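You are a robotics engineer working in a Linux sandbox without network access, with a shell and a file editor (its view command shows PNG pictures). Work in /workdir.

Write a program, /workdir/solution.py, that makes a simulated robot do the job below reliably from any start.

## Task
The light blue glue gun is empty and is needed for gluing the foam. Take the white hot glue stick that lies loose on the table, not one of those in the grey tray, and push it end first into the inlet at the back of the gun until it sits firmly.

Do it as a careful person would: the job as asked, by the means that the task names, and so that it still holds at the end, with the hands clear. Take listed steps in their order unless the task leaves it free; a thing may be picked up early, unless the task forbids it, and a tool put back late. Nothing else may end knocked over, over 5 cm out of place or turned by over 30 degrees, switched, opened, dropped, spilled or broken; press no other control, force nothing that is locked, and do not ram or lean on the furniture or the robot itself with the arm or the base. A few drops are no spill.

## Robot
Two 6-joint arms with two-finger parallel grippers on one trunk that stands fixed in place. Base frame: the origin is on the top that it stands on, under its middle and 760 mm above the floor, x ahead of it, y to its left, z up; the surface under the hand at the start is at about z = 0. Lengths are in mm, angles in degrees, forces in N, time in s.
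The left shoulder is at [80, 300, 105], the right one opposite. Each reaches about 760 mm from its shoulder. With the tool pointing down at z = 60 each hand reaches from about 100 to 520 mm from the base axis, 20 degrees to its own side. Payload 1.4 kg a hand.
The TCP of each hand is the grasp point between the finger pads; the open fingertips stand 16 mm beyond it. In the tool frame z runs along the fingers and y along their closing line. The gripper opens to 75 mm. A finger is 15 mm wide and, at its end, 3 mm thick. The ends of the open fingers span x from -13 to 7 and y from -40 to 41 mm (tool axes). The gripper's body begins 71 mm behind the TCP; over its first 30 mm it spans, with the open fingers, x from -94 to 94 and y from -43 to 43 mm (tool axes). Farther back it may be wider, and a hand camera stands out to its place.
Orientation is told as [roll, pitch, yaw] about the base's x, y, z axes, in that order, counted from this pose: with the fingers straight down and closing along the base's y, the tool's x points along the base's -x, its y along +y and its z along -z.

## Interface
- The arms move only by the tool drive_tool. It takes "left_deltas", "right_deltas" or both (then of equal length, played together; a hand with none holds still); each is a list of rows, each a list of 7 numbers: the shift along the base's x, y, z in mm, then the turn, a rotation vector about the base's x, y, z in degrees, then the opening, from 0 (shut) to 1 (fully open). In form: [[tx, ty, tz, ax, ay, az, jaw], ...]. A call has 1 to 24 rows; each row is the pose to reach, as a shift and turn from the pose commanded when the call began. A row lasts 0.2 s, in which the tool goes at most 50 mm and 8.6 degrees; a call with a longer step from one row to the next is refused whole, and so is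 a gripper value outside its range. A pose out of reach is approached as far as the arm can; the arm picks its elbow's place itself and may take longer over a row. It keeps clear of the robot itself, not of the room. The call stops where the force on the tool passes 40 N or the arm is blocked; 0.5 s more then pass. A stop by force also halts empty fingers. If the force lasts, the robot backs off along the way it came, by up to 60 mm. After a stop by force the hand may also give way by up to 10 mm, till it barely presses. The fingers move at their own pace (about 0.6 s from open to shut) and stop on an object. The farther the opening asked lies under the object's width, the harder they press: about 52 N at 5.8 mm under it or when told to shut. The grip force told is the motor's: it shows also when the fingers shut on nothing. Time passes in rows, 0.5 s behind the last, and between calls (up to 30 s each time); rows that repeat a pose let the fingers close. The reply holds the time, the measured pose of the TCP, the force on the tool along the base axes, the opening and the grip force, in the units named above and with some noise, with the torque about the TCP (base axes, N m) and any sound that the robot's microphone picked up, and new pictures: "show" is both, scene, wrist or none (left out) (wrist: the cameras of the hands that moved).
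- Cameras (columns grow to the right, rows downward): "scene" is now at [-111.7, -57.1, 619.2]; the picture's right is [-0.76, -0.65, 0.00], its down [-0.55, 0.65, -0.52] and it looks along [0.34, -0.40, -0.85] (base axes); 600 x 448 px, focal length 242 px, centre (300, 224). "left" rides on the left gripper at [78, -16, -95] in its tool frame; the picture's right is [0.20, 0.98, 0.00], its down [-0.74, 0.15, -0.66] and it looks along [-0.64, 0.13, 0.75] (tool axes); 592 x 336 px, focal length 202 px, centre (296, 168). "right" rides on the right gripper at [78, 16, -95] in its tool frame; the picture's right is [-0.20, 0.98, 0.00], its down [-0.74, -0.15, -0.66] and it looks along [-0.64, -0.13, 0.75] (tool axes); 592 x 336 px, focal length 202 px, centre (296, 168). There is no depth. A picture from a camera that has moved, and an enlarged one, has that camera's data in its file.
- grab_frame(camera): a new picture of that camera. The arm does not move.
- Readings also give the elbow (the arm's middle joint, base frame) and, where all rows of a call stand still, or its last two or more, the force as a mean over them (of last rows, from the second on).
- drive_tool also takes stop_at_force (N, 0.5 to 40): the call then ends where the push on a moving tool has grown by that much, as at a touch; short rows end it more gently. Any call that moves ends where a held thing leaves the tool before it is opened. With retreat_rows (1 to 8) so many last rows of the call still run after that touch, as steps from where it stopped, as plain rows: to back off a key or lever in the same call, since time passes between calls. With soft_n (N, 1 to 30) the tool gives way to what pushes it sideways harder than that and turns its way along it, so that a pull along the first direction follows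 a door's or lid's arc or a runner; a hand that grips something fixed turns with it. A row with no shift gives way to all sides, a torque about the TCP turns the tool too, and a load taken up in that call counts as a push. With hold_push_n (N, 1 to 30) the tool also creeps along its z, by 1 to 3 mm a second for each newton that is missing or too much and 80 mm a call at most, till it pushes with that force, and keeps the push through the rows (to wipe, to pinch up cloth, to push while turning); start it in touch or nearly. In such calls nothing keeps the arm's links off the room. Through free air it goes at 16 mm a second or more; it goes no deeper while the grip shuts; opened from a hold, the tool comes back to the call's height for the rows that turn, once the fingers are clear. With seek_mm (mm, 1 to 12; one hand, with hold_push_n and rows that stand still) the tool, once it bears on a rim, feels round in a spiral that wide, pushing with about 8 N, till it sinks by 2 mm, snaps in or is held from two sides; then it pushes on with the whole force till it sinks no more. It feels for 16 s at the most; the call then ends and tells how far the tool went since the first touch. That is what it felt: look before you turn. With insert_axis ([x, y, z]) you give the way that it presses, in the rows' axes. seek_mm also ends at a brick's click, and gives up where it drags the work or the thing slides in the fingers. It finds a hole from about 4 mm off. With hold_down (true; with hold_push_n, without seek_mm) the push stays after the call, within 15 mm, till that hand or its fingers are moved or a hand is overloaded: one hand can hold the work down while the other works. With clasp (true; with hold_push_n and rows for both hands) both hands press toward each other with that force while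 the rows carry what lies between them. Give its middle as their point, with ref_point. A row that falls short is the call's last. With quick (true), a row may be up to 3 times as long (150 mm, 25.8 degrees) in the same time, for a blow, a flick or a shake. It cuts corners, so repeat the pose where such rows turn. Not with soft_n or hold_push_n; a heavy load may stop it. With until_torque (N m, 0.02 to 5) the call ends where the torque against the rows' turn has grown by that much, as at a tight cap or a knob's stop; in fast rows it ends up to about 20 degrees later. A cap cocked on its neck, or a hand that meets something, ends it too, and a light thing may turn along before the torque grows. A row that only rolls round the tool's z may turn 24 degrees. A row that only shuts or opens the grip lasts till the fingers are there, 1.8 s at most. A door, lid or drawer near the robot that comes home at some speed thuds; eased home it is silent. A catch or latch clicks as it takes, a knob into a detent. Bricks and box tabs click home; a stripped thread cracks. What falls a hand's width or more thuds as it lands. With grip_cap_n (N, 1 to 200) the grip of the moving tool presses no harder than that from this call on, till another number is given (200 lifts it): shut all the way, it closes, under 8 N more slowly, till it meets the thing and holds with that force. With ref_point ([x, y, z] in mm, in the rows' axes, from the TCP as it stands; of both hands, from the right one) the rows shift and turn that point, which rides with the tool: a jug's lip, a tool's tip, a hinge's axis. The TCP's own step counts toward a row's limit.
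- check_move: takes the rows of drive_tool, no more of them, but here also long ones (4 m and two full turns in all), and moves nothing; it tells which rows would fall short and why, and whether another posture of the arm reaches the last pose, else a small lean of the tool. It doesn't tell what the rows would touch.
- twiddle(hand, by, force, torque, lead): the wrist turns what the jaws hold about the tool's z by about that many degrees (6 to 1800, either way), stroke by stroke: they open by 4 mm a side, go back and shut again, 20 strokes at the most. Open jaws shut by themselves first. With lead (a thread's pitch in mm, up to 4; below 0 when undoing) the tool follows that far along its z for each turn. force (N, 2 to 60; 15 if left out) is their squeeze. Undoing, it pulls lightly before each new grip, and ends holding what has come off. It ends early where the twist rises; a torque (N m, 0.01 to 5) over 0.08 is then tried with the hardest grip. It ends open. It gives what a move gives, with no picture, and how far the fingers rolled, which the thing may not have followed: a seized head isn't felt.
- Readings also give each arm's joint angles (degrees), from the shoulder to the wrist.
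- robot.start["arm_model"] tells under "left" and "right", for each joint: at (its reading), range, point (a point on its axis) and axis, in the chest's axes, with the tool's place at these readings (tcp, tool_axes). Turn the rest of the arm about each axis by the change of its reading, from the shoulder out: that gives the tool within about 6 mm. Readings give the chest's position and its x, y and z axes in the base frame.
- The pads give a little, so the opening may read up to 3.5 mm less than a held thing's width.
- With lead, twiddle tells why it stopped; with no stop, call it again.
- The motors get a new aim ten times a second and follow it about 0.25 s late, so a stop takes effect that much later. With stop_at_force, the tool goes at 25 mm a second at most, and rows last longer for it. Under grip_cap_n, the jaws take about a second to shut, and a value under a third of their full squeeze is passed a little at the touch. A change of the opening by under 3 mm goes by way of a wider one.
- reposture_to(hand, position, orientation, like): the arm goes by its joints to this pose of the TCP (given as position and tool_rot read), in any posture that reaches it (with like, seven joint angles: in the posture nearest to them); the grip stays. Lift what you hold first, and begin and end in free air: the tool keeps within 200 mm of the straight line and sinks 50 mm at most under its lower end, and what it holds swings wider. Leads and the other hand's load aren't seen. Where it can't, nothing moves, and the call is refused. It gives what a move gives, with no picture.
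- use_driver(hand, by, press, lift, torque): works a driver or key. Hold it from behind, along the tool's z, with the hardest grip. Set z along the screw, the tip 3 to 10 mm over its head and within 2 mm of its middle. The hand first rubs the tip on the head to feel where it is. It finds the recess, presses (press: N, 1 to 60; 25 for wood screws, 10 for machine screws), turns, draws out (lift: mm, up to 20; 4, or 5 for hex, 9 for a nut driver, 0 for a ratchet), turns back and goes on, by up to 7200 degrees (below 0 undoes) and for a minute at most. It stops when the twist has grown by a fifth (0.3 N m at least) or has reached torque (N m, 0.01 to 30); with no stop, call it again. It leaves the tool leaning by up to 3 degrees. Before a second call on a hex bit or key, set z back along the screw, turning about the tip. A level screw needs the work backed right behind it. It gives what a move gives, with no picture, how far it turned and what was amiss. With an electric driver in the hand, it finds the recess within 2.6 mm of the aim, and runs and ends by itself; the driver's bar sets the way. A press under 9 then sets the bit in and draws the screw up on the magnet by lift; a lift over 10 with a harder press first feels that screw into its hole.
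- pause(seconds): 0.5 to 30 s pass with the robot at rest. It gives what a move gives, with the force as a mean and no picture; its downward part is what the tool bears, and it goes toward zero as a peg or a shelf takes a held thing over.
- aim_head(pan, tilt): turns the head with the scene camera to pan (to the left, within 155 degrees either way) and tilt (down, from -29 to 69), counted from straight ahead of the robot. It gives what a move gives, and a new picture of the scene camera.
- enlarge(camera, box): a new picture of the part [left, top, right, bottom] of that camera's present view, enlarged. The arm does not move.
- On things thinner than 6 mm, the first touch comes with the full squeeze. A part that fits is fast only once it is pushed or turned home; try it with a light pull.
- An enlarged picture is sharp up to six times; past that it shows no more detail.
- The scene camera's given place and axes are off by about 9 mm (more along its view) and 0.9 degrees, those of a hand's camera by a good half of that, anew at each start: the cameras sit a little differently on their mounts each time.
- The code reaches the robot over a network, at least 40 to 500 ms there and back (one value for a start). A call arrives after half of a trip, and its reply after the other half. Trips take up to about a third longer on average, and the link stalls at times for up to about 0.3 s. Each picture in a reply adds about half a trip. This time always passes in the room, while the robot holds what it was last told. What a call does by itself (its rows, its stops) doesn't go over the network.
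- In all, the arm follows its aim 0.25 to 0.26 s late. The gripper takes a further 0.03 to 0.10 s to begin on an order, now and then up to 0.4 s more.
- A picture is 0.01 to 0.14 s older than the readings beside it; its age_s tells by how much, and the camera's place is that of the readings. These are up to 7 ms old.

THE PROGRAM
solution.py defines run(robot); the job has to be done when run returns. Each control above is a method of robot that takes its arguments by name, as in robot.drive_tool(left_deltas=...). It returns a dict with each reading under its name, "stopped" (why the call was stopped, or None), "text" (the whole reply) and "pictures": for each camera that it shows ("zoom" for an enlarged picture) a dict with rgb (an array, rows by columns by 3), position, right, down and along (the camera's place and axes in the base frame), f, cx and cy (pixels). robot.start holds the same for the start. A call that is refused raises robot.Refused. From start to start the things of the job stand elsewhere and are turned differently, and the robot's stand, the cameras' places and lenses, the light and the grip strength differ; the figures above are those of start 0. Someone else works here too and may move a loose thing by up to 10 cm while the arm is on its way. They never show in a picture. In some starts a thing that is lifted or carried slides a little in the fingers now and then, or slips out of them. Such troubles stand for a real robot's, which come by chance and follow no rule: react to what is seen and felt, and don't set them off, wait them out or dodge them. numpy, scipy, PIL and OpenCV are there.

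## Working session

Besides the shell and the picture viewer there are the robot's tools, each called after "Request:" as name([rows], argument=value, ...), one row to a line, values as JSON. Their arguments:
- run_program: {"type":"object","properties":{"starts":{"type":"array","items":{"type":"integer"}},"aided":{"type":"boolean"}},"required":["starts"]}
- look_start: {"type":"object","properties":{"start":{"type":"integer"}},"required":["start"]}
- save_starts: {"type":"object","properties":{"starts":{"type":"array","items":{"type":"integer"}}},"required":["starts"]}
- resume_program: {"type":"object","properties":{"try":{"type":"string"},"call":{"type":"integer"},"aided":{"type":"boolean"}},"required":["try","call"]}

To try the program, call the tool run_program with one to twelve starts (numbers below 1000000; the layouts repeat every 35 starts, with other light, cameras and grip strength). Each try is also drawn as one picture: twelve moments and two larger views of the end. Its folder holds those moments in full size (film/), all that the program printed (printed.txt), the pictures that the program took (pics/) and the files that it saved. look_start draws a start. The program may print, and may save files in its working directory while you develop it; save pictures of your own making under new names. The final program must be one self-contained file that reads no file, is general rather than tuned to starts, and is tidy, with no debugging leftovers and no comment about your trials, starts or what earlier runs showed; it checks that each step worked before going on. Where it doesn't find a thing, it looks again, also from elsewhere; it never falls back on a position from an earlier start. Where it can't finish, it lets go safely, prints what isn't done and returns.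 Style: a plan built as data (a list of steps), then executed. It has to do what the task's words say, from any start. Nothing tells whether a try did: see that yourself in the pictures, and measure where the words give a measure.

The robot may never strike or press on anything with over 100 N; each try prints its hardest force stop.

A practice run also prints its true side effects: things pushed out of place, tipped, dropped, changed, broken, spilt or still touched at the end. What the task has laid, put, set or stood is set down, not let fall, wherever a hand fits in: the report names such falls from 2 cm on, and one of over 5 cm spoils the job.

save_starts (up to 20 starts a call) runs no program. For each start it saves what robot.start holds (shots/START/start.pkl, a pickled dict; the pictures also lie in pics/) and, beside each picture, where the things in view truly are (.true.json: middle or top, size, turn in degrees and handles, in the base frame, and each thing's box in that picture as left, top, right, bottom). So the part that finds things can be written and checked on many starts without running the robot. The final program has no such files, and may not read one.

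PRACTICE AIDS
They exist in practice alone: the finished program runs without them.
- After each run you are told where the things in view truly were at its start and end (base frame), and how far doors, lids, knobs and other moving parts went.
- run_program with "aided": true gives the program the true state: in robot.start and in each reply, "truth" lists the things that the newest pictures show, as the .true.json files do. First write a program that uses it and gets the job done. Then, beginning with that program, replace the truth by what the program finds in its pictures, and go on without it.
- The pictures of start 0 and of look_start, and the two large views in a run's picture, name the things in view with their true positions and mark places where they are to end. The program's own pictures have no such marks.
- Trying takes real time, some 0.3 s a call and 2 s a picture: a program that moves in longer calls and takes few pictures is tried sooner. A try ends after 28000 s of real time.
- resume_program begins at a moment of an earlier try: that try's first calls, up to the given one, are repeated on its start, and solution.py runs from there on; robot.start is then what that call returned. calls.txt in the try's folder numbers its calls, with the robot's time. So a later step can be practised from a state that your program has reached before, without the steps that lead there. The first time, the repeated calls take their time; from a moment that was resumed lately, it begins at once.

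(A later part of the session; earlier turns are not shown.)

Request:
run_program(starts=[47,48,49,50,51,52,53,54,55,56,57,58], aided=true)

```text
start 47: the program ran to its end; ended at 5 s after 5 calls; force stops 0; side effects: none; picture: runs/010_start47/film.png
truly, at the start (base frame, mm): glue gun inlet top [305.0, -107.0, 69.0], turned -97.0 degrees; bamboo board middle [361.0, 334.0, 8.0], turned -97.0 degrees; glue gun cord middle [348.0, -295.0, 6.0]; felt pen middle [301.0, 287.0, 21.0], turned -37.0 degrees; card fence middle [300.0, 350.0, 16.0], turned -126.0 degrees; glue gun plug middle [558.0, -320.0, 45.0], turned -90.0 degrees; foam crumb middle [508.0, 202.0, 3.0], turned -75.0 degrees; pen cap middle [254.0, 224.0, 22.0], turned -37.0 degrees; long foam slab middle [565.0, 320.0, 11.0], turned -96.0 degrees; glue gun middle [294.0, -122.0, 53.0], turned 55.0 degrees; glue gun trigger middle [299.0, -115.0, 29.0], turned to -0.0 degrees (shut 0.0, open 24.0); card offcut middle [438.0, 95.0, 0.0], turned -70.0 degrees; small foam block middle [538.0, 135.0, 11.0], turned -81.0 degrees; card offcut middle [410.0, 86.0, 0.0], turned 0.0 degrees; pen cap middle [540.0, -117.0, 10.0], turned 179.0 degrees; socket switch middle [637.0, -320.0, 38.0], turned to -11.0 degrees (shut -11.0, open 11.0)
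truly, at the end (base frame, mm): hot glue stick middle [140.0, -10.0, 4.0], turned -85.0 degrees; glue gun inlet top [305.0, -107.0, 69.0], turned -97.0 degrees; bamboo board middle [361.0, 334.0, 8.0], turned -97.0 degrees; felt pen middle [301.0, 287.0, 21.0], turned -37.0 degrees; card fence middle [300.0, 350.0, 16.0], turned -126.0 degrees; foam crumb middle [508.0, 202.0, 3.0], turned -75.0 degrees; pen cap middle [254.0, 224.0, 22.0], turned -37.0 degrees; long foam slab middle [565.0, 320.0, 11.0], turned -96.0 degrees; card offcut middle [438.0, 95.0, 0.0], turned -70.0 degrees; small foam block middle [538.0, 135.0, 11.0], turned -81.0 degrees; card offcut middle [410.0, 86.0, 0.0], turned 0.0 degrees; card offcut middle [466.0, 86.0, 0.0], turned 70.0 degrees; craft chick middle [581.0, 486.0, 38.0], turned -104.0 degrees; foam flower middle [673.0, 285.0, 5.0], turned -90.0 degrees; foam wing middle [667.0, 361.0, 5.0], turned 75.0 degrees; drip tile middle [330.0, 25.0, 3.0], turned -107.0 degrees
truly, parts that move: glue gun trigger turns from 0 (shut) to 24 (open) degrees: -0 at the start, -0 to -0 on the way, -0 at the end; socket switch turns from -11 (shut) to 11 (open) degrees: -11 at the start, -11 to -11 on the way, -11 at the end

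start 48: the program ran to its end; ended at 5 s after 5 calls; force stops 0; side effects: none; picture: runs/010_start48/film.png
truly, at the start (base frame, mm): glue gun inlet top [300.0, -208.0, 69.0], turned -143.0 degrees; bamboo board middle [361.0, 284.0, 8.0], turned -97.0 degrees; glue gun cord middle [345.0, -340.0, 6.0]; card fence middle [300.0, 300.0, 16.0], turned -126.0 degrees; felt pen middle [301.0, 237.0, 21.0], turned -37.0 degrees; wire stand middle [344.0, -200.0, 9.0], turned to -0.0 degrees (shut 0.0, open 125.0); glue gun middle [282.0, -211.0, 53.0], turned 10.0 degrees; glue gun plug middle [558.0, -370.0, 45.0], turned -90.0 degrees; long foam slab middle [565.0, 270.0, 11.0], turned -96.0 degrees; foam crumb middle [545.0, 398.0, 3.0], turned -25.0 degrees; pen cap middle [254.0, 174.0, 22.0], turned -37.0 degrees; foam crumb middle [508.0, 152.0, 3.0], turned -75.0 degrees; pen cap middle [540.0, -167.0, 10.0], turned 179.0 degrees; pen cap middle [570.0, -171.0, 10.0], turned 180.0 degrees; hot glue stick middle [430.0, -85.0, 7.0], turned -5.0 degrees; hot glue stick middle [446.0, -87.0, 7.0], turned -4.0 degrees
truly, at the end (base frame, mm): hot glue stick middle [253.0, -23.0, 4.0], turned -90.0 degrees; glue gun inlet top [300.0, -208.0, 69.0], turned -143.0 degrees; bamboo board middle [361.0, 284.0, 8.0], turned -97.0 degrees; card fence middle [300.0, 300.0, 16.0], turned -126.0 degrees; felt pen middle [301.0, 237.0, 21.0], turned -37.0 degrees; long foam slab middle [565.0, 270.0, 11.0], turned -96.0 degrees; foam crumb middle [545.0, 398.0, 3.0], turned -25.0 degrees; pen cap middle [254.0, 174.0, 22.0], turned -37.0 degrees; foam crumb middle [508.0, 152.0, 3.0], turned -75.0 degrees; craft chick middle [581.0,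 436.0, 38.0], turned -104.0 degrees; small foam block middle [538.0, 85.0, 11.0], turned -81.0 degrees; card offcut middle [438.0, 45.0, 0.0], turned -70.0 degrees; foam egg middle [552.0, 515.0, 27.0], turned -160.0 degrees; card offcut middle [410.0, 36.0, 0.0], turned 0.0 degrees; foam wing middle [660.0, 346.0, 5.0], turned -110.0 degrees; foam wing middle [667.0, 311.0, 5.0], turned 75.0 degrees
truly, parts that move: wire stand turns from 0 (shut) to 125 (open) degrees: -0 at the start, -0 to -0 on the way, -0 at the end

start 49: the program ran to its end; ended at 4 s after 5 calls; force stops 0; side effects: none; picture: runs/010_start49/film.png
truly, at the start (base frame, mm): hot glue stick middle [427.0, -345.0, 4.0], turned -4.0 degrees; glue gun inlet top [321.0, -291.0, 70.0], turned 104.0 degrees; glue gun middle [325.0, -273.0, 55.0], turned -107.0 degrees; bamboo board middle [361.0, 284.0, 8.0], turned -97.0 degrees; glue gun trigger middle [321.0, -281.0, 31.0], turned to -0.0 degrees (shut 0.0, open 24.0); glue gun cord middle [371.0, -324.0, 7.0]; card fence middle [300.0, 300.0, 16.0], turned -126.0 degrees; felt pen middle [301.0, 237.0, 21.0], turned -37.0 degrees; long foam slab middle [565.0, 270.0, 11.0], turned -96.0 degrees; glue gun plug middle [558.0, -370.0, 45.0], turned -90.0 degrees; foam crumb middle [545.0, 398.0, 3.0], turned -25.0 degrees; foam crumb middle [508.0, 152.0, 3.0], turned -75.0 degrees; pen cap middle [254.0, 174.0, 22.0], turned -37.0 degrees; pen cap middle [540.0, -167.0, 10.0], turned 179.0 degrees; pen cap middle [570.0, -171.0, 10.0], turned 180.0 degrees; craft chick middle [581.0, 436.0, 38.0], turned -104.0 degrees
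truly, at the end (base frame, mm): hot glue stick middle [427.0, -345.0, 4.0], turned -4.0 degrees; glue gun inlet top [321.0, -291.0, 70.0], turned 104.0 degrees; bamboo board middle [361.0, 284.0, 8.0], turned -97.0 degrees; card fence middle [300.0, 300.0, 16.0], turned -126.0 degrees; felt pen middle [301.0, 237.0, 21.0], turned -37.0 degrees; long foam slab middle [565.0, 270.0, 11.0], turned -96.0 degrees; foam crumb middle [545.0, 398.0, 3.0], turned -25.0 degrees; foam crumb middle [508.0, 152.0, 3.0], turned -75.0 degrees; pen cap middle [254.0, 174.0, 22.0], turned -37.0 degrees; craft chick middle [581.0, 436.0, 38.0], turned -104.0 degrees; small foam block middle [538.0, 85.0, 11.0], turned -81.0 degrees; card offcut middle [438.0, 45.0, 0.0], turned -70.0 degrees; foam egg middle [552.0, 515.0, 27.0], turned -160.0 degrees; card offcut middle [410.0, 36.0, 0.0], turned 0.0 degrees; foam wing middle [660.0, 346.0, 5.0], turned -110.0 degrees; foam wing middle [667.0, 311.0, 5.0], turned 75.0 degrees
truly, parts that move: glue gun trigger turns from 0 (shut) to 24 (open) degrees: -0 at the start, -0 to -0 on the way, -0 at the end

start 50: the program ran to its end; ended at 4 s after 5 calls; force stops 0; side effects: none; picture: runs/010_start50/film.png
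truly, at the start (base frame, mm): hot glue stick middle [526.0, -242.0, 4.0], turned 16.0 degrees; glue gun inlet top [335.0, -244.0, 71.0], turned 114.0 degrees; glue gun middle [336.0, -225.0, 55.0], turned -94.0 degrees; bamboo board middle [361.0, 284.0, 8.0], turned -97.0 degrees; glue gun cord middle [356.0, -304.0, 7.0]; glue gun trigger middle [336.0, -234.0, 31.0], turned to -0.0 degrees (shut 0.0, open 24.0); wire stand middle [332.0, -290.0, 12.0], turned to -0.0 degrees (shut 0.0, open 125.0); card fence middle [300.0, 300.0, 16.0], turned -126.0 degrees; felt pen middle [301.0, 237.0, 21.0], turned -37.0 degrees; glue gun plug middle [558.0, -370.0, 45.0], turned -90.0 degrees; long foam slab middle [565.0, 270.0, 11.0], turned -96.0 degrees; pen cap middle [254.0, 174.0, 22.0], turned -37.0 degrees; foam crumb middle [508.0, 152.0, 3.0], turned -75.0 degrees; pen cap middle [540.0, -167.0, 10.0], turned 179.0 degrees; pen cap middle [570.0, -171.0, 10.0], turned 180.0 degrees; hot glue stick middle [430.0, -85.0, 7.0], turned -5.0 degrees
truly, at the end (base frame, mm): hot glue stick middle [526.0, -242.0, 4.0], turned 16.0 degrees; glue gun inlet top [335.0, -244.0, 71.0], turned 114.0 degrees; bamboo board middle [361.0, 284.0, 8.0], turned -97.0 degrees; card fence middle [300.0, 300.0, 16.0], turned -126.0 degrees; felt pen middle [301.0, 237.0, 21.0], turned -37.0 degrees; long foam slab middle [565.0, 270.0, 11.0], turned -96.0 degrees; pen cap middle [254.0, 174.0, 22.0], turned -37.0 degrees; foam crumb middle [508.0, 152.0, 3.0], turned -75.0 degrees; craft chick middle [581.0, 436.0, 38.0], turned -104.0 degrees; small foam block middle [538.0, 85.0, 11.0], turned -81.0 degrees; foam egg middle [552.0, 515.0, 27.0], turned -160.0 degrees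; card offcut middle [438.0, 45.0, 0.0], turned -70.0 degrees; card offcut middle [410.0, 36.0, 0.0], turned 0.0 degrees; foam wing middle [660.0, 346.0, 5.0], turned -110.0 degrees; foam wing middle [667.0, 311.0, 5.0], turned 75.0 degrees; card offcut middle [466.0, 36.0, 0.0], turned 70.0 degrees
truly, parts that move: glue gun trigger turns from 0 (shut) to 24 (open) degrees: -0 at the start, -0 to -0 on the way, -0 at the end; wire stand turns from 0 (shut) to 125 (open) degrees: -0 at the start, -0 to -0 on the way, -0 at the end

start 51: the program ran to its end; ended at 6 s after 5 calls; force stops 0; side effects: none; picture: runs/010_start51/film.png
truly, at the start (base frame, mm): glue gun inlet top [315.0, -240.0, 69.0], turned -90.0 degrees; glue gun middle [307.0, -257.0, 53.0], turned 63.0 degrees; glue gun trigger middle [311.0, -250.0, 29.0], turned to -0.0 degrees (shut 0.0, open 24.0); bamboo board middle [361.0, 234.0, 8.0], turned -97.0 degrees; card fence middle [300.0, 250.0, 16.0], turned -126.0 degrees; wire stand middle [336.0, -201.0, 9.0], turned to -0.0 degrees (shut 0.0, open 125.0); glue gun cord middle [345.0, -401.0, 6.0]; felt pen middle [301.0, 187.0, 21.0], turned -37.0 degrees; pen cap middle [540.0, -217.0, 10.0], turned 179.0 degrees; foam crumb middle [545.0, 348.0, 3.0], turned -25.0 degrees; hot glue stick middle [430.0, -135.0, 7.0], turned -5.0 degrees; hot glue stick middle [446.0, -137.0, 7.0], turned -4.0 degrees; glue stick tray middle [455.0, -135.0, 8.0], turned -94.0 degrees; hot glue stick middle [462.0, -135.0, 7.0], turned -3.0 degrees; hot glue stick middle [478.0, -137.0, 7.0], turned -5.0 degrees; long foam slab middle [565.0, 220.0, 11.0], turned -96.0 degrees
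truly, at the end (base frame, mm): hot glue stick middle [139.0, -165.0, 4.0], turned -66.0 degrees; glue gun inlet top [315.0, -240.0, 69.0], turned -90.0 degrees; bamboo board middle [361.0, 234.0, 8.0], turned -97.0 degrees; card fence middle [300.0, 250.0, 16.0], turned -126.0 degrees; felt pen middle [301.0, 187.0, 21.0], turned -37.0 degrees; foam crumb middle [545.0, 348.0, 3.0], turned -25.0 degrees; long foam slab middle [565.0, 220.0, 11.0], turned -96.0 degrees; craft chick middle [581.0, 386.0, 38.0], turned -104.0 degrees; foam egg middle [552.0, 465.0, 27.0], turned -160.0 degrees; pen cap middle [254.0, 124.0, 22.0], turned -37.0 degrees; foam crumb middle [508.0, 102.0, 3.0], turned -75.0 degrees; foam wing middle [660.0, 296.0, 5.0], turned -110.0 degrees; foam egg middle [617.0, 464.0, 27.0], turned -155.0 degrees; foam ball middle [545.0, 527.0, 20.0], turned -90.0 degrees; foam wing middle [667.0, 261.0, 5.0], turned 75.0 degrees; glue gun middle [307.0, -257.0, 53.0], turned 63.0 degrees
truly, parts that move: glue gun trigger turns from 0 (shut) to 24 (open) degrees: -0 at the start, -0 to -0 on the way, -0 at the end; wire stand turns from 0 (shut) to 125 (open) degrees: -0 at the start, -0 to -0 on the way, -0 at the end

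start 52: the program ran to its end; ended at 5 s after 5 calls; force stops 0; side effects: none; picture: runs/010_start52/film.png
truly, at the start (base frame, mm): glue gun inlet top [346.0, -156.0, 69.0], turned -100.0 degrees; bamboo board middle [361.0, 284.0, 8.0], turned -97.0 degrees; glue gun cord middle [348.0, -342.0, 6.0]; card fence middle [300.0, 300.0, 16.0], turned -126.0 degrees; glue gun middle [335.0, -171.0, 53.0], turned 53.0 degrees; felt pen middle [301.0, 237.0, 21.0], turned -37.0 degrees; glue gun trigger middle [340.0, -165.0, 29.0], turned to -0.0 degrees (shut 0.0, open 24.0); glue gun plug middle [558.0, -370.0, 45.0], turned -90.0 degrees; long foam slab middle [565.0, 270.0, 11.0], turned -96.0 degrees; wire stand middle [373.0, -121.0, 9.0], turned to -0.0 degrees (shut 0.0, open 125.0); foam crumb middle [508.0, 152.0, 3.0], turned -75.0 degrees; pen cap middle [254.0, 174.0, 22.0], turned -37.0 degrees; pen cap middle [540.0, -167.0, 10.0], turned 179.0 degrees; pen cap middle [570.0, -171.0, 10.0], turned 180.0 degrees; hot glue stick middle [430.0, -85.0, 7.0], turned -5.0 degrees; hot glue stick middle [446.0, -87.0, 7.0], turned -4.0 degrees
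truly, at the end (base frame, mm): hot glue stick middle [186.0, -52.0, 4.0], turned -82.0 degrees; glue gun inlet top [346.0, -156.0, 69.0], turned -100.0 degrees; bamboo board middle [361.0, 284.0, 8.0], turned -97.0 degrees; card fence middle [300.0, 300.0, 16.0], turned -126.0 degrees; felt pen middle [301.0, 237.0, 21.0], turned -37.0 degrees; long foam slab middle [565.0, 270.0, 11.0], turned -96.0 degrees; foam crumb middle [508.0, 152.0, 3.0], turned -75.0 degrees; pen cap middle [254.0, 174.0, 22.0], turned -37.0 degrees; craft chick middle [581.0, 436.0, 38.0], turned -104.0 degrees; small foam block middle [538.0, 85.0, 11.0], turned -81.0 degrees; card offcut middle [438.0, 45.0, 0.0], turned -70.0 degrees; foam egg middle [552.0, 515.0, 27.0], turned -160.0 degrees; card offcut middle [410.0, 36.0, 0.0], turned 0.0 degrees; foam wing middle [660.0, 346.0, 5.0], turned -110.0 degrees; foam wing middle [667.0, 311.0, 5.0], turned 75.0 degrees; card offcut middle [466.0, 36.0, 0.0], turned 70.0 degrees
truly, parts that move: glue gun trigger turns from 0 (shut) to 24 (open) degrees: -0 at the start, -0 to -0 on the way, -0 at the end; wire stand turns from 0 (shut) to 125 (open) degrees: -0 at the start, -0 to -0 on the way, -0 at the end

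start 53: the program ran to its end; ended at 5 s after 5 calls; force stops 0; side effects: none; picture: runs/010_start53/film.png
truly, at the start (base frame, mm): glue gun inlet top [298.0, -179.0, 69.0], turned -89.0 degrees; bamboo board middle [361.0, 284.0, 8.0], turned -97.0 degrees; card fence middle [300.0, 300.0, 16.0], turned -126.0 degrees; glue gun cord middle [346.0, -351.0, 6.0]; felt pen middle [301.0, 237.0, 21.0], turned -37.0 degrees; glue gun middle [290.0, -196.0, 53.0], turned 64.0 degrees; glue gun trigger middle [293.0, -188.0, 29.0], turned to -0.0 degrees (shut 0.0, open 24.0); long foam slab middle [565.0, 270.0, 11.0], turned -96.0 degrees; glue gun plug middle [558.0, -370.0, 45.0], turned -90.0 degrees; foam crumb middle [545.0, 398.0, 3.0], turned -25.0 degrees; foam crumb middle [508.0, 152.0, 3.0], turned -75.0 degrees; pen cap middle [254.0, 174.0, 22.0], turned -37.0 degrees; wire stand middle [318.0, -139.0, 9.0], turned to -0.0 degrees (shut 0.0, open 125.0); pen cap middle [540.0, -167.0, 10.0], turned 179.0 degrees; pen cap middle [570.0, -171.0, 10.0], turned 180.0 degrees; craft chick middle [581.0, 436.0, 38.0], turned -104.0 degrees
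truly, at the end (base frame, mm): hot glue stick middle [120.0, -107.0, 4.0], turned -74.0 degrees; glue gun inlet top [298.0, -179.0, 69.0], turned -89.0 degrees; bamboo board middle [361.0, 284.0, 8.0], turned -97.0 degrees; card fence middle [300.0, 300.0, 16.0], turned -126.0 degrees; felt pen middle [301.0, 237.0, 21.0], turned -37.0 degrees; long foam slab middle [565.0, 270.0, 11.0], turned -96.0 degrees; foam crumb middle [545.0, 398.0, 3.0], turned -25.0 degrees; foam crumb middle [508.0, 152.0, 3.0], turned -75.0 degrees; pen cap middle [254.0, 174.0, 22.0], turned -37.0 degrees; small foam block middle [538.0, 85.0, 11.0], turned -81.0 degrees; card offcut middle [438.0, 45.0, 0.0], turned -70.0 degrees; foam egg middle [552.0, 515.0, 27.0], turned -160.0 degrees; card offcut middle [410.0, 36.0, 0.0], turned 0.0 degrees; foam wing middle [660.0, 346.0, 5.0], turned -110.0 degrees; foam wing middle [667.0, 311.0, 5.0], turned 75.0 degrees; card offcut middle [466.0, 36.0, 0.0], turned 70.0 degrees
truly, parts that move: glue gun trigger turns from 0 (shut) to 24 (open) degrees: -0 at the start, -0 to -0 on the way, -0 at the end; wire stand turns from 0 (shut) to 125 (open) degrees: -0 at the start, -0 to -0 on the way, -0 at the end

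start 54: the program ran to its end; ended at 5 s after 5 calls; force stops 0; side effects: none; picture: runs/010_start54/film.png
truly, at the start (base frame, mm): glue gun inlet top [239.0, -197.0, 69.0], turned -143.0 degrees; bamboo board middle [311.0, 284.0, 8.0], turned -97.0 degrees; glue gun plug middle [508.0, -370.0, 45.0], turned -90.0 degrees; glue gun cord middle [292.0, -336.0, 6.0]; long foam slab middle [515.0, 270.0, 11.0], turned -96.0 degrees; card fence middle [250.0, 300.0, 16.0], turned -126.0 degrees; pen cap middle [490.0, -167.0, 10.0], turned 179.0 degrees; felt pen middle [251.0, 237.0, 21.0], turned -37.0 degrees; foam crumb middle [458.0, 152.0, 3.0], turned -75.0 degrees; pen cap middle [520.0, -171.0, 10.0], turned 180.0 degrees; glue gun middle [221.0, -200.0, 53.0], turned 10.0 degrees; craft chick middle [531.0, 436.0, 38.0], turned -104.0 degrees; socket switch middle [587.0, -370.0, 38.0], turned to -11.0 degrees (shut -11.0, open 11.0); pen cap middle [550.0, -167.0, 10.0], turned -180.0 degrees; hot glue stick middle [396.0, -87.0, 7.0], turned -4.0 degrees; hot glue stick middle [428.0, -87.0, 7.0], turned -5.0 degrees
truly, at the end (base frame, mm): hot glue stick middle [191.0, -12.0, 4.0], turned -131.0 degrees; glue gun inlet top [239.0, -197.0, 69.0], turned -143.0 degrees; bamboo board middle [311.0, 284.0, 8.0], turned -97.0 degrees; long foam slab middle [515.0, 270.0, 11.0], turned -96.0 degrees; card fence middle [250.0, 300.0, 16.0], turned -126.0 degrees; felt pen middle [251.0, 237.0, 21.0], turned -37.0 degrees; foam crumb middle [458.0, 152.0, 3.0], turned -75.0 degrees; craft chick middle [531.0, 436.0, 38.0], turned -104.0 degrees; foam wing middle [610.0, 346.0, 5.0], turned -110.0 degrees; foam wing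 middle [617.0, 311.0, 5.0], turned 75.0 degrees; foam crumb middle [560.0, 150.0, 3.0], turned 25.0 degrees; pen cap middle [204.0, 174.0, 22.0], turned -37.0 degrees; small foam block middle [488.0, 85.0, 11.0], turned -81.0 degrees; foam egg middle [502.0, 515.0, 27.0], turned -160.0 degrees; foam flower middle [623.0, 235.0, 5.0], turned -90.0 degrees; foam wing middle [644.0, 304.0, 5.0], turned 115.0 degrees
truly, parts that move: socket switch turns from -11 (shut) to 11 (open) degrees: -11 at the start, -11 to -11 on the way, -11 at the end

start 55: the program ran to its end; ended at 4 s after 5 calls; force stops 0; side effects: none; picture: runs/010_start55/film.png
truly, at the start (base frame, mm): hot glue stick middle [318.0, -358.0, 6.0], turned -164.0 degrees; glue gun inlet top [304.0, -167.0, 69.0], turned 28.0 degrees; glue gun cord middle [372.0, -278.0, 6.0]; bamboo board middle [361.0, 334.0, 8.0], turned -97.0 degrees; felt pen middle [301.0, 287.0, 21.0], turned -37.0 degrees; card fence middle [300.0, 350.0, 16.0], turned -126.0 degrees; glue gun middle [323.0, -167.0, 53.0], turned -179.0 degrees; glue gun plug middle [558.0, -320.0, 45.0], turned -90.0 degrees; foam crumb middle [508.0, 202.0, 3.0], turned -75.0 degrees; pen cap middle [254.0, 224.0, 22.0], turned -37.0 degrees; long foam slab middle [565.0, 320.0, 11.0], turned -96.0 degrees; card offcut middle [438.0, 95.0, 0.0], turned -70.0 degrees; small foam block middle [538.0, 135.0, 11.0], turned -81.0 degrees; card offcut middle [410.0, 86.0, 0.0], turned 0.0 degrees; socket switch middle [637.0, -320.0, 38.0], turned to -11.0 degrees (shut -11.0, open 11.0); pen cap middle [540.0, -117.0, 10.0], turned 179.0 degrees
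truly, at the end (base frame, mm): hot glue stick middle [318.0, -358.0, 6.0], turned -164.0 degrees; glue gun inlet top [304.0, -167.0, 69.0], turned 28.0 degrees; bamboo board middle [361.0, 334.0, 8.0], turned -97.0 degrees; felt pen middle [301.0, 287.0, 21.0], turned -37.0 degrees; card fence middle [300.0, 350.0, 16.0], turned -126.0 degrees; foam crumb middle [508.0, 202.0, 3.0], turned -75.0 degrees; pen cap middle [254.0, 224.0, 22.0], turned -37.0 degrees; long foam slab middle [565.0, 320.0, 11.0], turned -96.0 degrees; card offcut middle [438.0, 95.0, 0.0], turned -70.0 degrees; small foam block middle [538.0, 135.0, 11.0], turned -81.0 degrees; card offcut middle [410.0, 86.0, 0.0], turned 0.0 degrees; card offcut middle [466.0, 86.0, 0.0], turned 70.0 degrees; craft chick middle [581.0, 486.0, 38.0], turned -104.0 degrees; foam flower middle [673.0, 285.0, 5.0], turned -90.0 degrees; foam wing middle [667.0, 361.0, 5.0], turned 75.0 degrees; foam wing middle [660.0, 396.0, 5.0], turned -110.0 degrees
truly, parts that move: socket switch turns from -11 (shut) to 11 (open) degrees: -11 at the start, -11 to -11 on the way, -11 at the end

start 56: the program ran to its end; ended at 5 s after 5 calls; force stops 0; side effects: none; picture: runs/010_start56/film.png
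truly, at the start (base frame, mm): glue gun inlet top [247.0, -63.0, 69.0], turned -62.0 degrees; bamboo board middle [361.0, 234.0, 8.0], turned -97.0 degrees; glue gun cord middle [346.0, -356.0, 6.0]; card fence middle [300.0, 250.0, 16.0], turned -126.0 degrees; felt pen middle [301.0, 187.0, 21.0], turned -37.0 degrees; foam crumb middle [545.0, 348.0, 3.0], turned -25.0 degrees; pen cap middle [540.0, -217.0, 10.0], turned 179.0 degrees; hot glue stick middle [430.0, -135.0, 7.0], turned -5.0 degrees; hot glue stick middle [446.0, -137.0, 7.0], turned -4.0 degrees; glue stick tray middle [455.0, -135.0, 8.0], turned -94.0 degrees; hot glue stick middle [462.0, -135.0, 7.0], turned -3.0 degrees; hot glue stick middle [478.0, -137.0, 7.0], turned -5.0 degrees; long foam slab middle [565.0, 220.0, 11.0], turned -96.0 degrees; pen cap middle [570.0, -221.0, 10.0], turned 180.0 degrees; craft chick middle [581.0, 386.0, 38.0], turned -104.0 degrees; felt pen middle [541.0, -159.0, 9.0], turned 179.0 degrees
truly, at the end (base frame, mm): hot glue stick middle [56.0, -78.0, 4.0], turned 62.0 degrees; glue gun inlet top [247.0, -63.0, 69.0], turned -62.0 degrees; bamboo board middle [361.0, 234.0, 8.0], turned -97.0 degrees; card fence middle [300.0, 250.0, 16.0], turned -126.0 degrees; felt pen middle [301.0, 187.0, 21.0], turned -37.0 degrees; foam crumb middle [545.0, 348.0, 3.0], turned -25.0 degrees; long foam slab middle [565.0, 220.0, 11.0], turned -96.0 degrees; craft chick middle [581.0, 386.0, 38.0], turned -104.0 degrees; foam egg middle [552.0, 465.0, 27.0], turned -160.0 degrees; pen cap middle [254.0, 124.0, 22.0], turned -37.0 degrees; foam crumb middle [508.0, 102.0, 3.0], turned -75.0 degrees; foam wing middle [660.0, 296.0, 5.0], turned -110.0 degrees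; foam ball middle [545.0, 527.0, 20.0], turned -90.0 degrees; foam wing middle [667.0, 261.0, 5.0], turned 75.0 degrees; egg tray middle [585.0, 512.0, 7.0], turned -90.0 degrees; foam crumb middle [610.0, 100.0, 3.0], turned 25.0 degrees

start 57: the program ran to its end; ended at 4 s after 5 calls; force stops 0; side effects: none; picture: runs/010_start57/film.png
truly, at the start (base frame, mm): glue gun inlet top [264.0, -191.0, 70.0], turned 29.0 degrees; bamboo board middle [361.0, 284.0, 8.0], turned -97.0 degrees; glue gun cord middle [365.0, -325.0, 6.0]; card fence middle [300.0, 300.0, 16.0], turned -126.0 degrees; felt pen middle [301.0, 237.0, 21.0], turned -37.0 degrees; glue gun middle [283.0, -191.0, 54.0], turned 178.0 degrees; long foam slab middle [565.0, 270.0, 11.0], turned -96.0 degrees; glue gun plug middle [558.0, -370.0, 45.0], turned -90.0 degrees; foam crumb middle [545.0, 398.0, 3.0], turned -25.0 degrees; foam crumb middle [508.0, 152.0, 3.0], turned -75.0 degrees; pen cap middle [254.0, 174.0, 22.0], turned -37.0 degrees; pen cap middle [540.0, -167.0, 10.0], turned 179.0 degrees; pen cap middle [570.0, -171.0, 10.0], turned 180.0 degrees; hot glue stick middle [430.0, -85.0, 7.0], turned -5.0 degrees; hot glue stick middle [446.0, -87.0, 7.0], turned -4.0 degrees; glue stick tray middle [455.0, -85.0, 8.0], turned -94.0 degrees
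truly, at the end (base frame, mm): hot glue stick middle [287.0, -378.0, 6.0], turned -164.0 degrees; glue gun inlet top [264.0, -191.0, 70.0], turned 29.0 degrees; bamboo board middle [361.0, 284.0, 8.0], turned -97.0 degrees; card fence middle [300.0, 300.0, 16.0], turned -126.0 degrees; felt pen middle [301.0, 237.0, 21.0], turned -37.0 degrees; long foam slab middle [565.0, 270.0, 11.0], turned -96.0 degrees; foam crumb middle [545.0, 398.0, 3.0], turned -25.0 degrees; foam crumb middle [508.0, 152.0, 3.0], turned -75.0 degrees; pen cap middle [254.0, 174.0, 22.0], turned -37.0 degrees; small foam block middle [538.0, 85.0, 11.0], turned -81.0 degrees; card offcut middle [438.0, 45.0, 0.0], turned -70.0 degrees; foam egg middle [552.0, 515.0, 27.0], turned -160.0 degrees; card offcut middle [410.0, 36.0, 0.0], turned 0.0 degrees; foam wing middle [660.0, 346.0, 5.0], turned -110.0 degrees; foam wing middle [667.0, 311.0, 5.0], turned 75.0 degrees; card offcut middle [466.0, 36.0, 0.0], turned 70.0 degrees

start 58: the program ran to its end; ended at 6 s after 5 calls; force stops 0; side effects: none; picture: runs/010_start58/film.png
truly, at the start (base frame, mm): hot glue stick middle [348.0, -387.0, 4.0], turned -71.0 degrees; glue gun inlet top [325.0, -197.0, 69.0], turned 30.0 degrees; bamboo board middle [361.0, 284.0, 8.0], turned -97.0 degrees; glue gun cord middle [378.0, -318.0, 7.0]; glue gun middle [343.0, -196.0, 53.0], turned -177.0 degrees; card fence middle [300.0, 300.0, 16.0], turned -126.0 degrees; felt pen middle [301.0, 237.0, 21.0], turned -37.0 degrees; long foam slab middle [565.0, 270.0, 11.0], turned -96.0 degrees; glue gun plug middle [558.0, -370.0, 45.0], turned -90.0 degrees; foam crumb middle [508.0, 152.0, 3.0], turned -75.0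 degrees; pen cap middle [254.0, 174.0, 22.0], turned -37.0 degrees; pen cap middle [540.0, -167.0, 10.0], turned 179.0 degrees; pen cap middle [570.0, -171.0, 10.0], turned 180.0 degrees; craft chick middle [581.0, 436.0, 38.0], turned -104.0 degrees; hot glue stick middle [430.0, -85.0, 7.0], turned -5.0 degrees; hot glue stick middle [446.0, -87.0, 7.0], turned -4.0 degrees
truly, at the end (base frame, mm): hot glue stick middle [348.0, -387.0, 4.0], turned -71.0 degrees; glue gun inlet top [325.0, -197.0, 69.0], turned 30.0 degrees; bamboo board middle [361.0, 284.0, 8.0], turned -97.0 degrees; card fence middle [300.0, 300.0, 16.0], turned -126.0 degrees; felt pen middle [301.0, 237.0, 21.0], turned -37.0 degrees; long foam slab middle [565.0, 270.0, 11.0], turned -96.0 degrees; foam crumb middle [508.0, 152.0, 3.0], turned -75.0 degrees; pen cap middle [254.0, 174.0, 22.0], turned -37.0 degrees; small foam block middle [538.0, 85.0, 11.0], turned -81.0 degrees; card offcut middle [438.0, 45.0, 0.0], turned -70.0 degrees; foam egg middle [552.0, 515.0, 27.0], turned -160.0 degrees; card offcut middle [410.0, 36.0, 0.0], turned 0.0 degrees; foam wing middle [660.0, 346.0, 5.0], turned -110.0 degrees; foam wing middle [667.0, 311.0, 5.0], turned 75.0 degrees; card offcut middle [466.0, 36.0, 0.0], turned 70.0 degrees; foam flower middle [673.0, 235.0, 5.0], turned -90.0 degrees
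```

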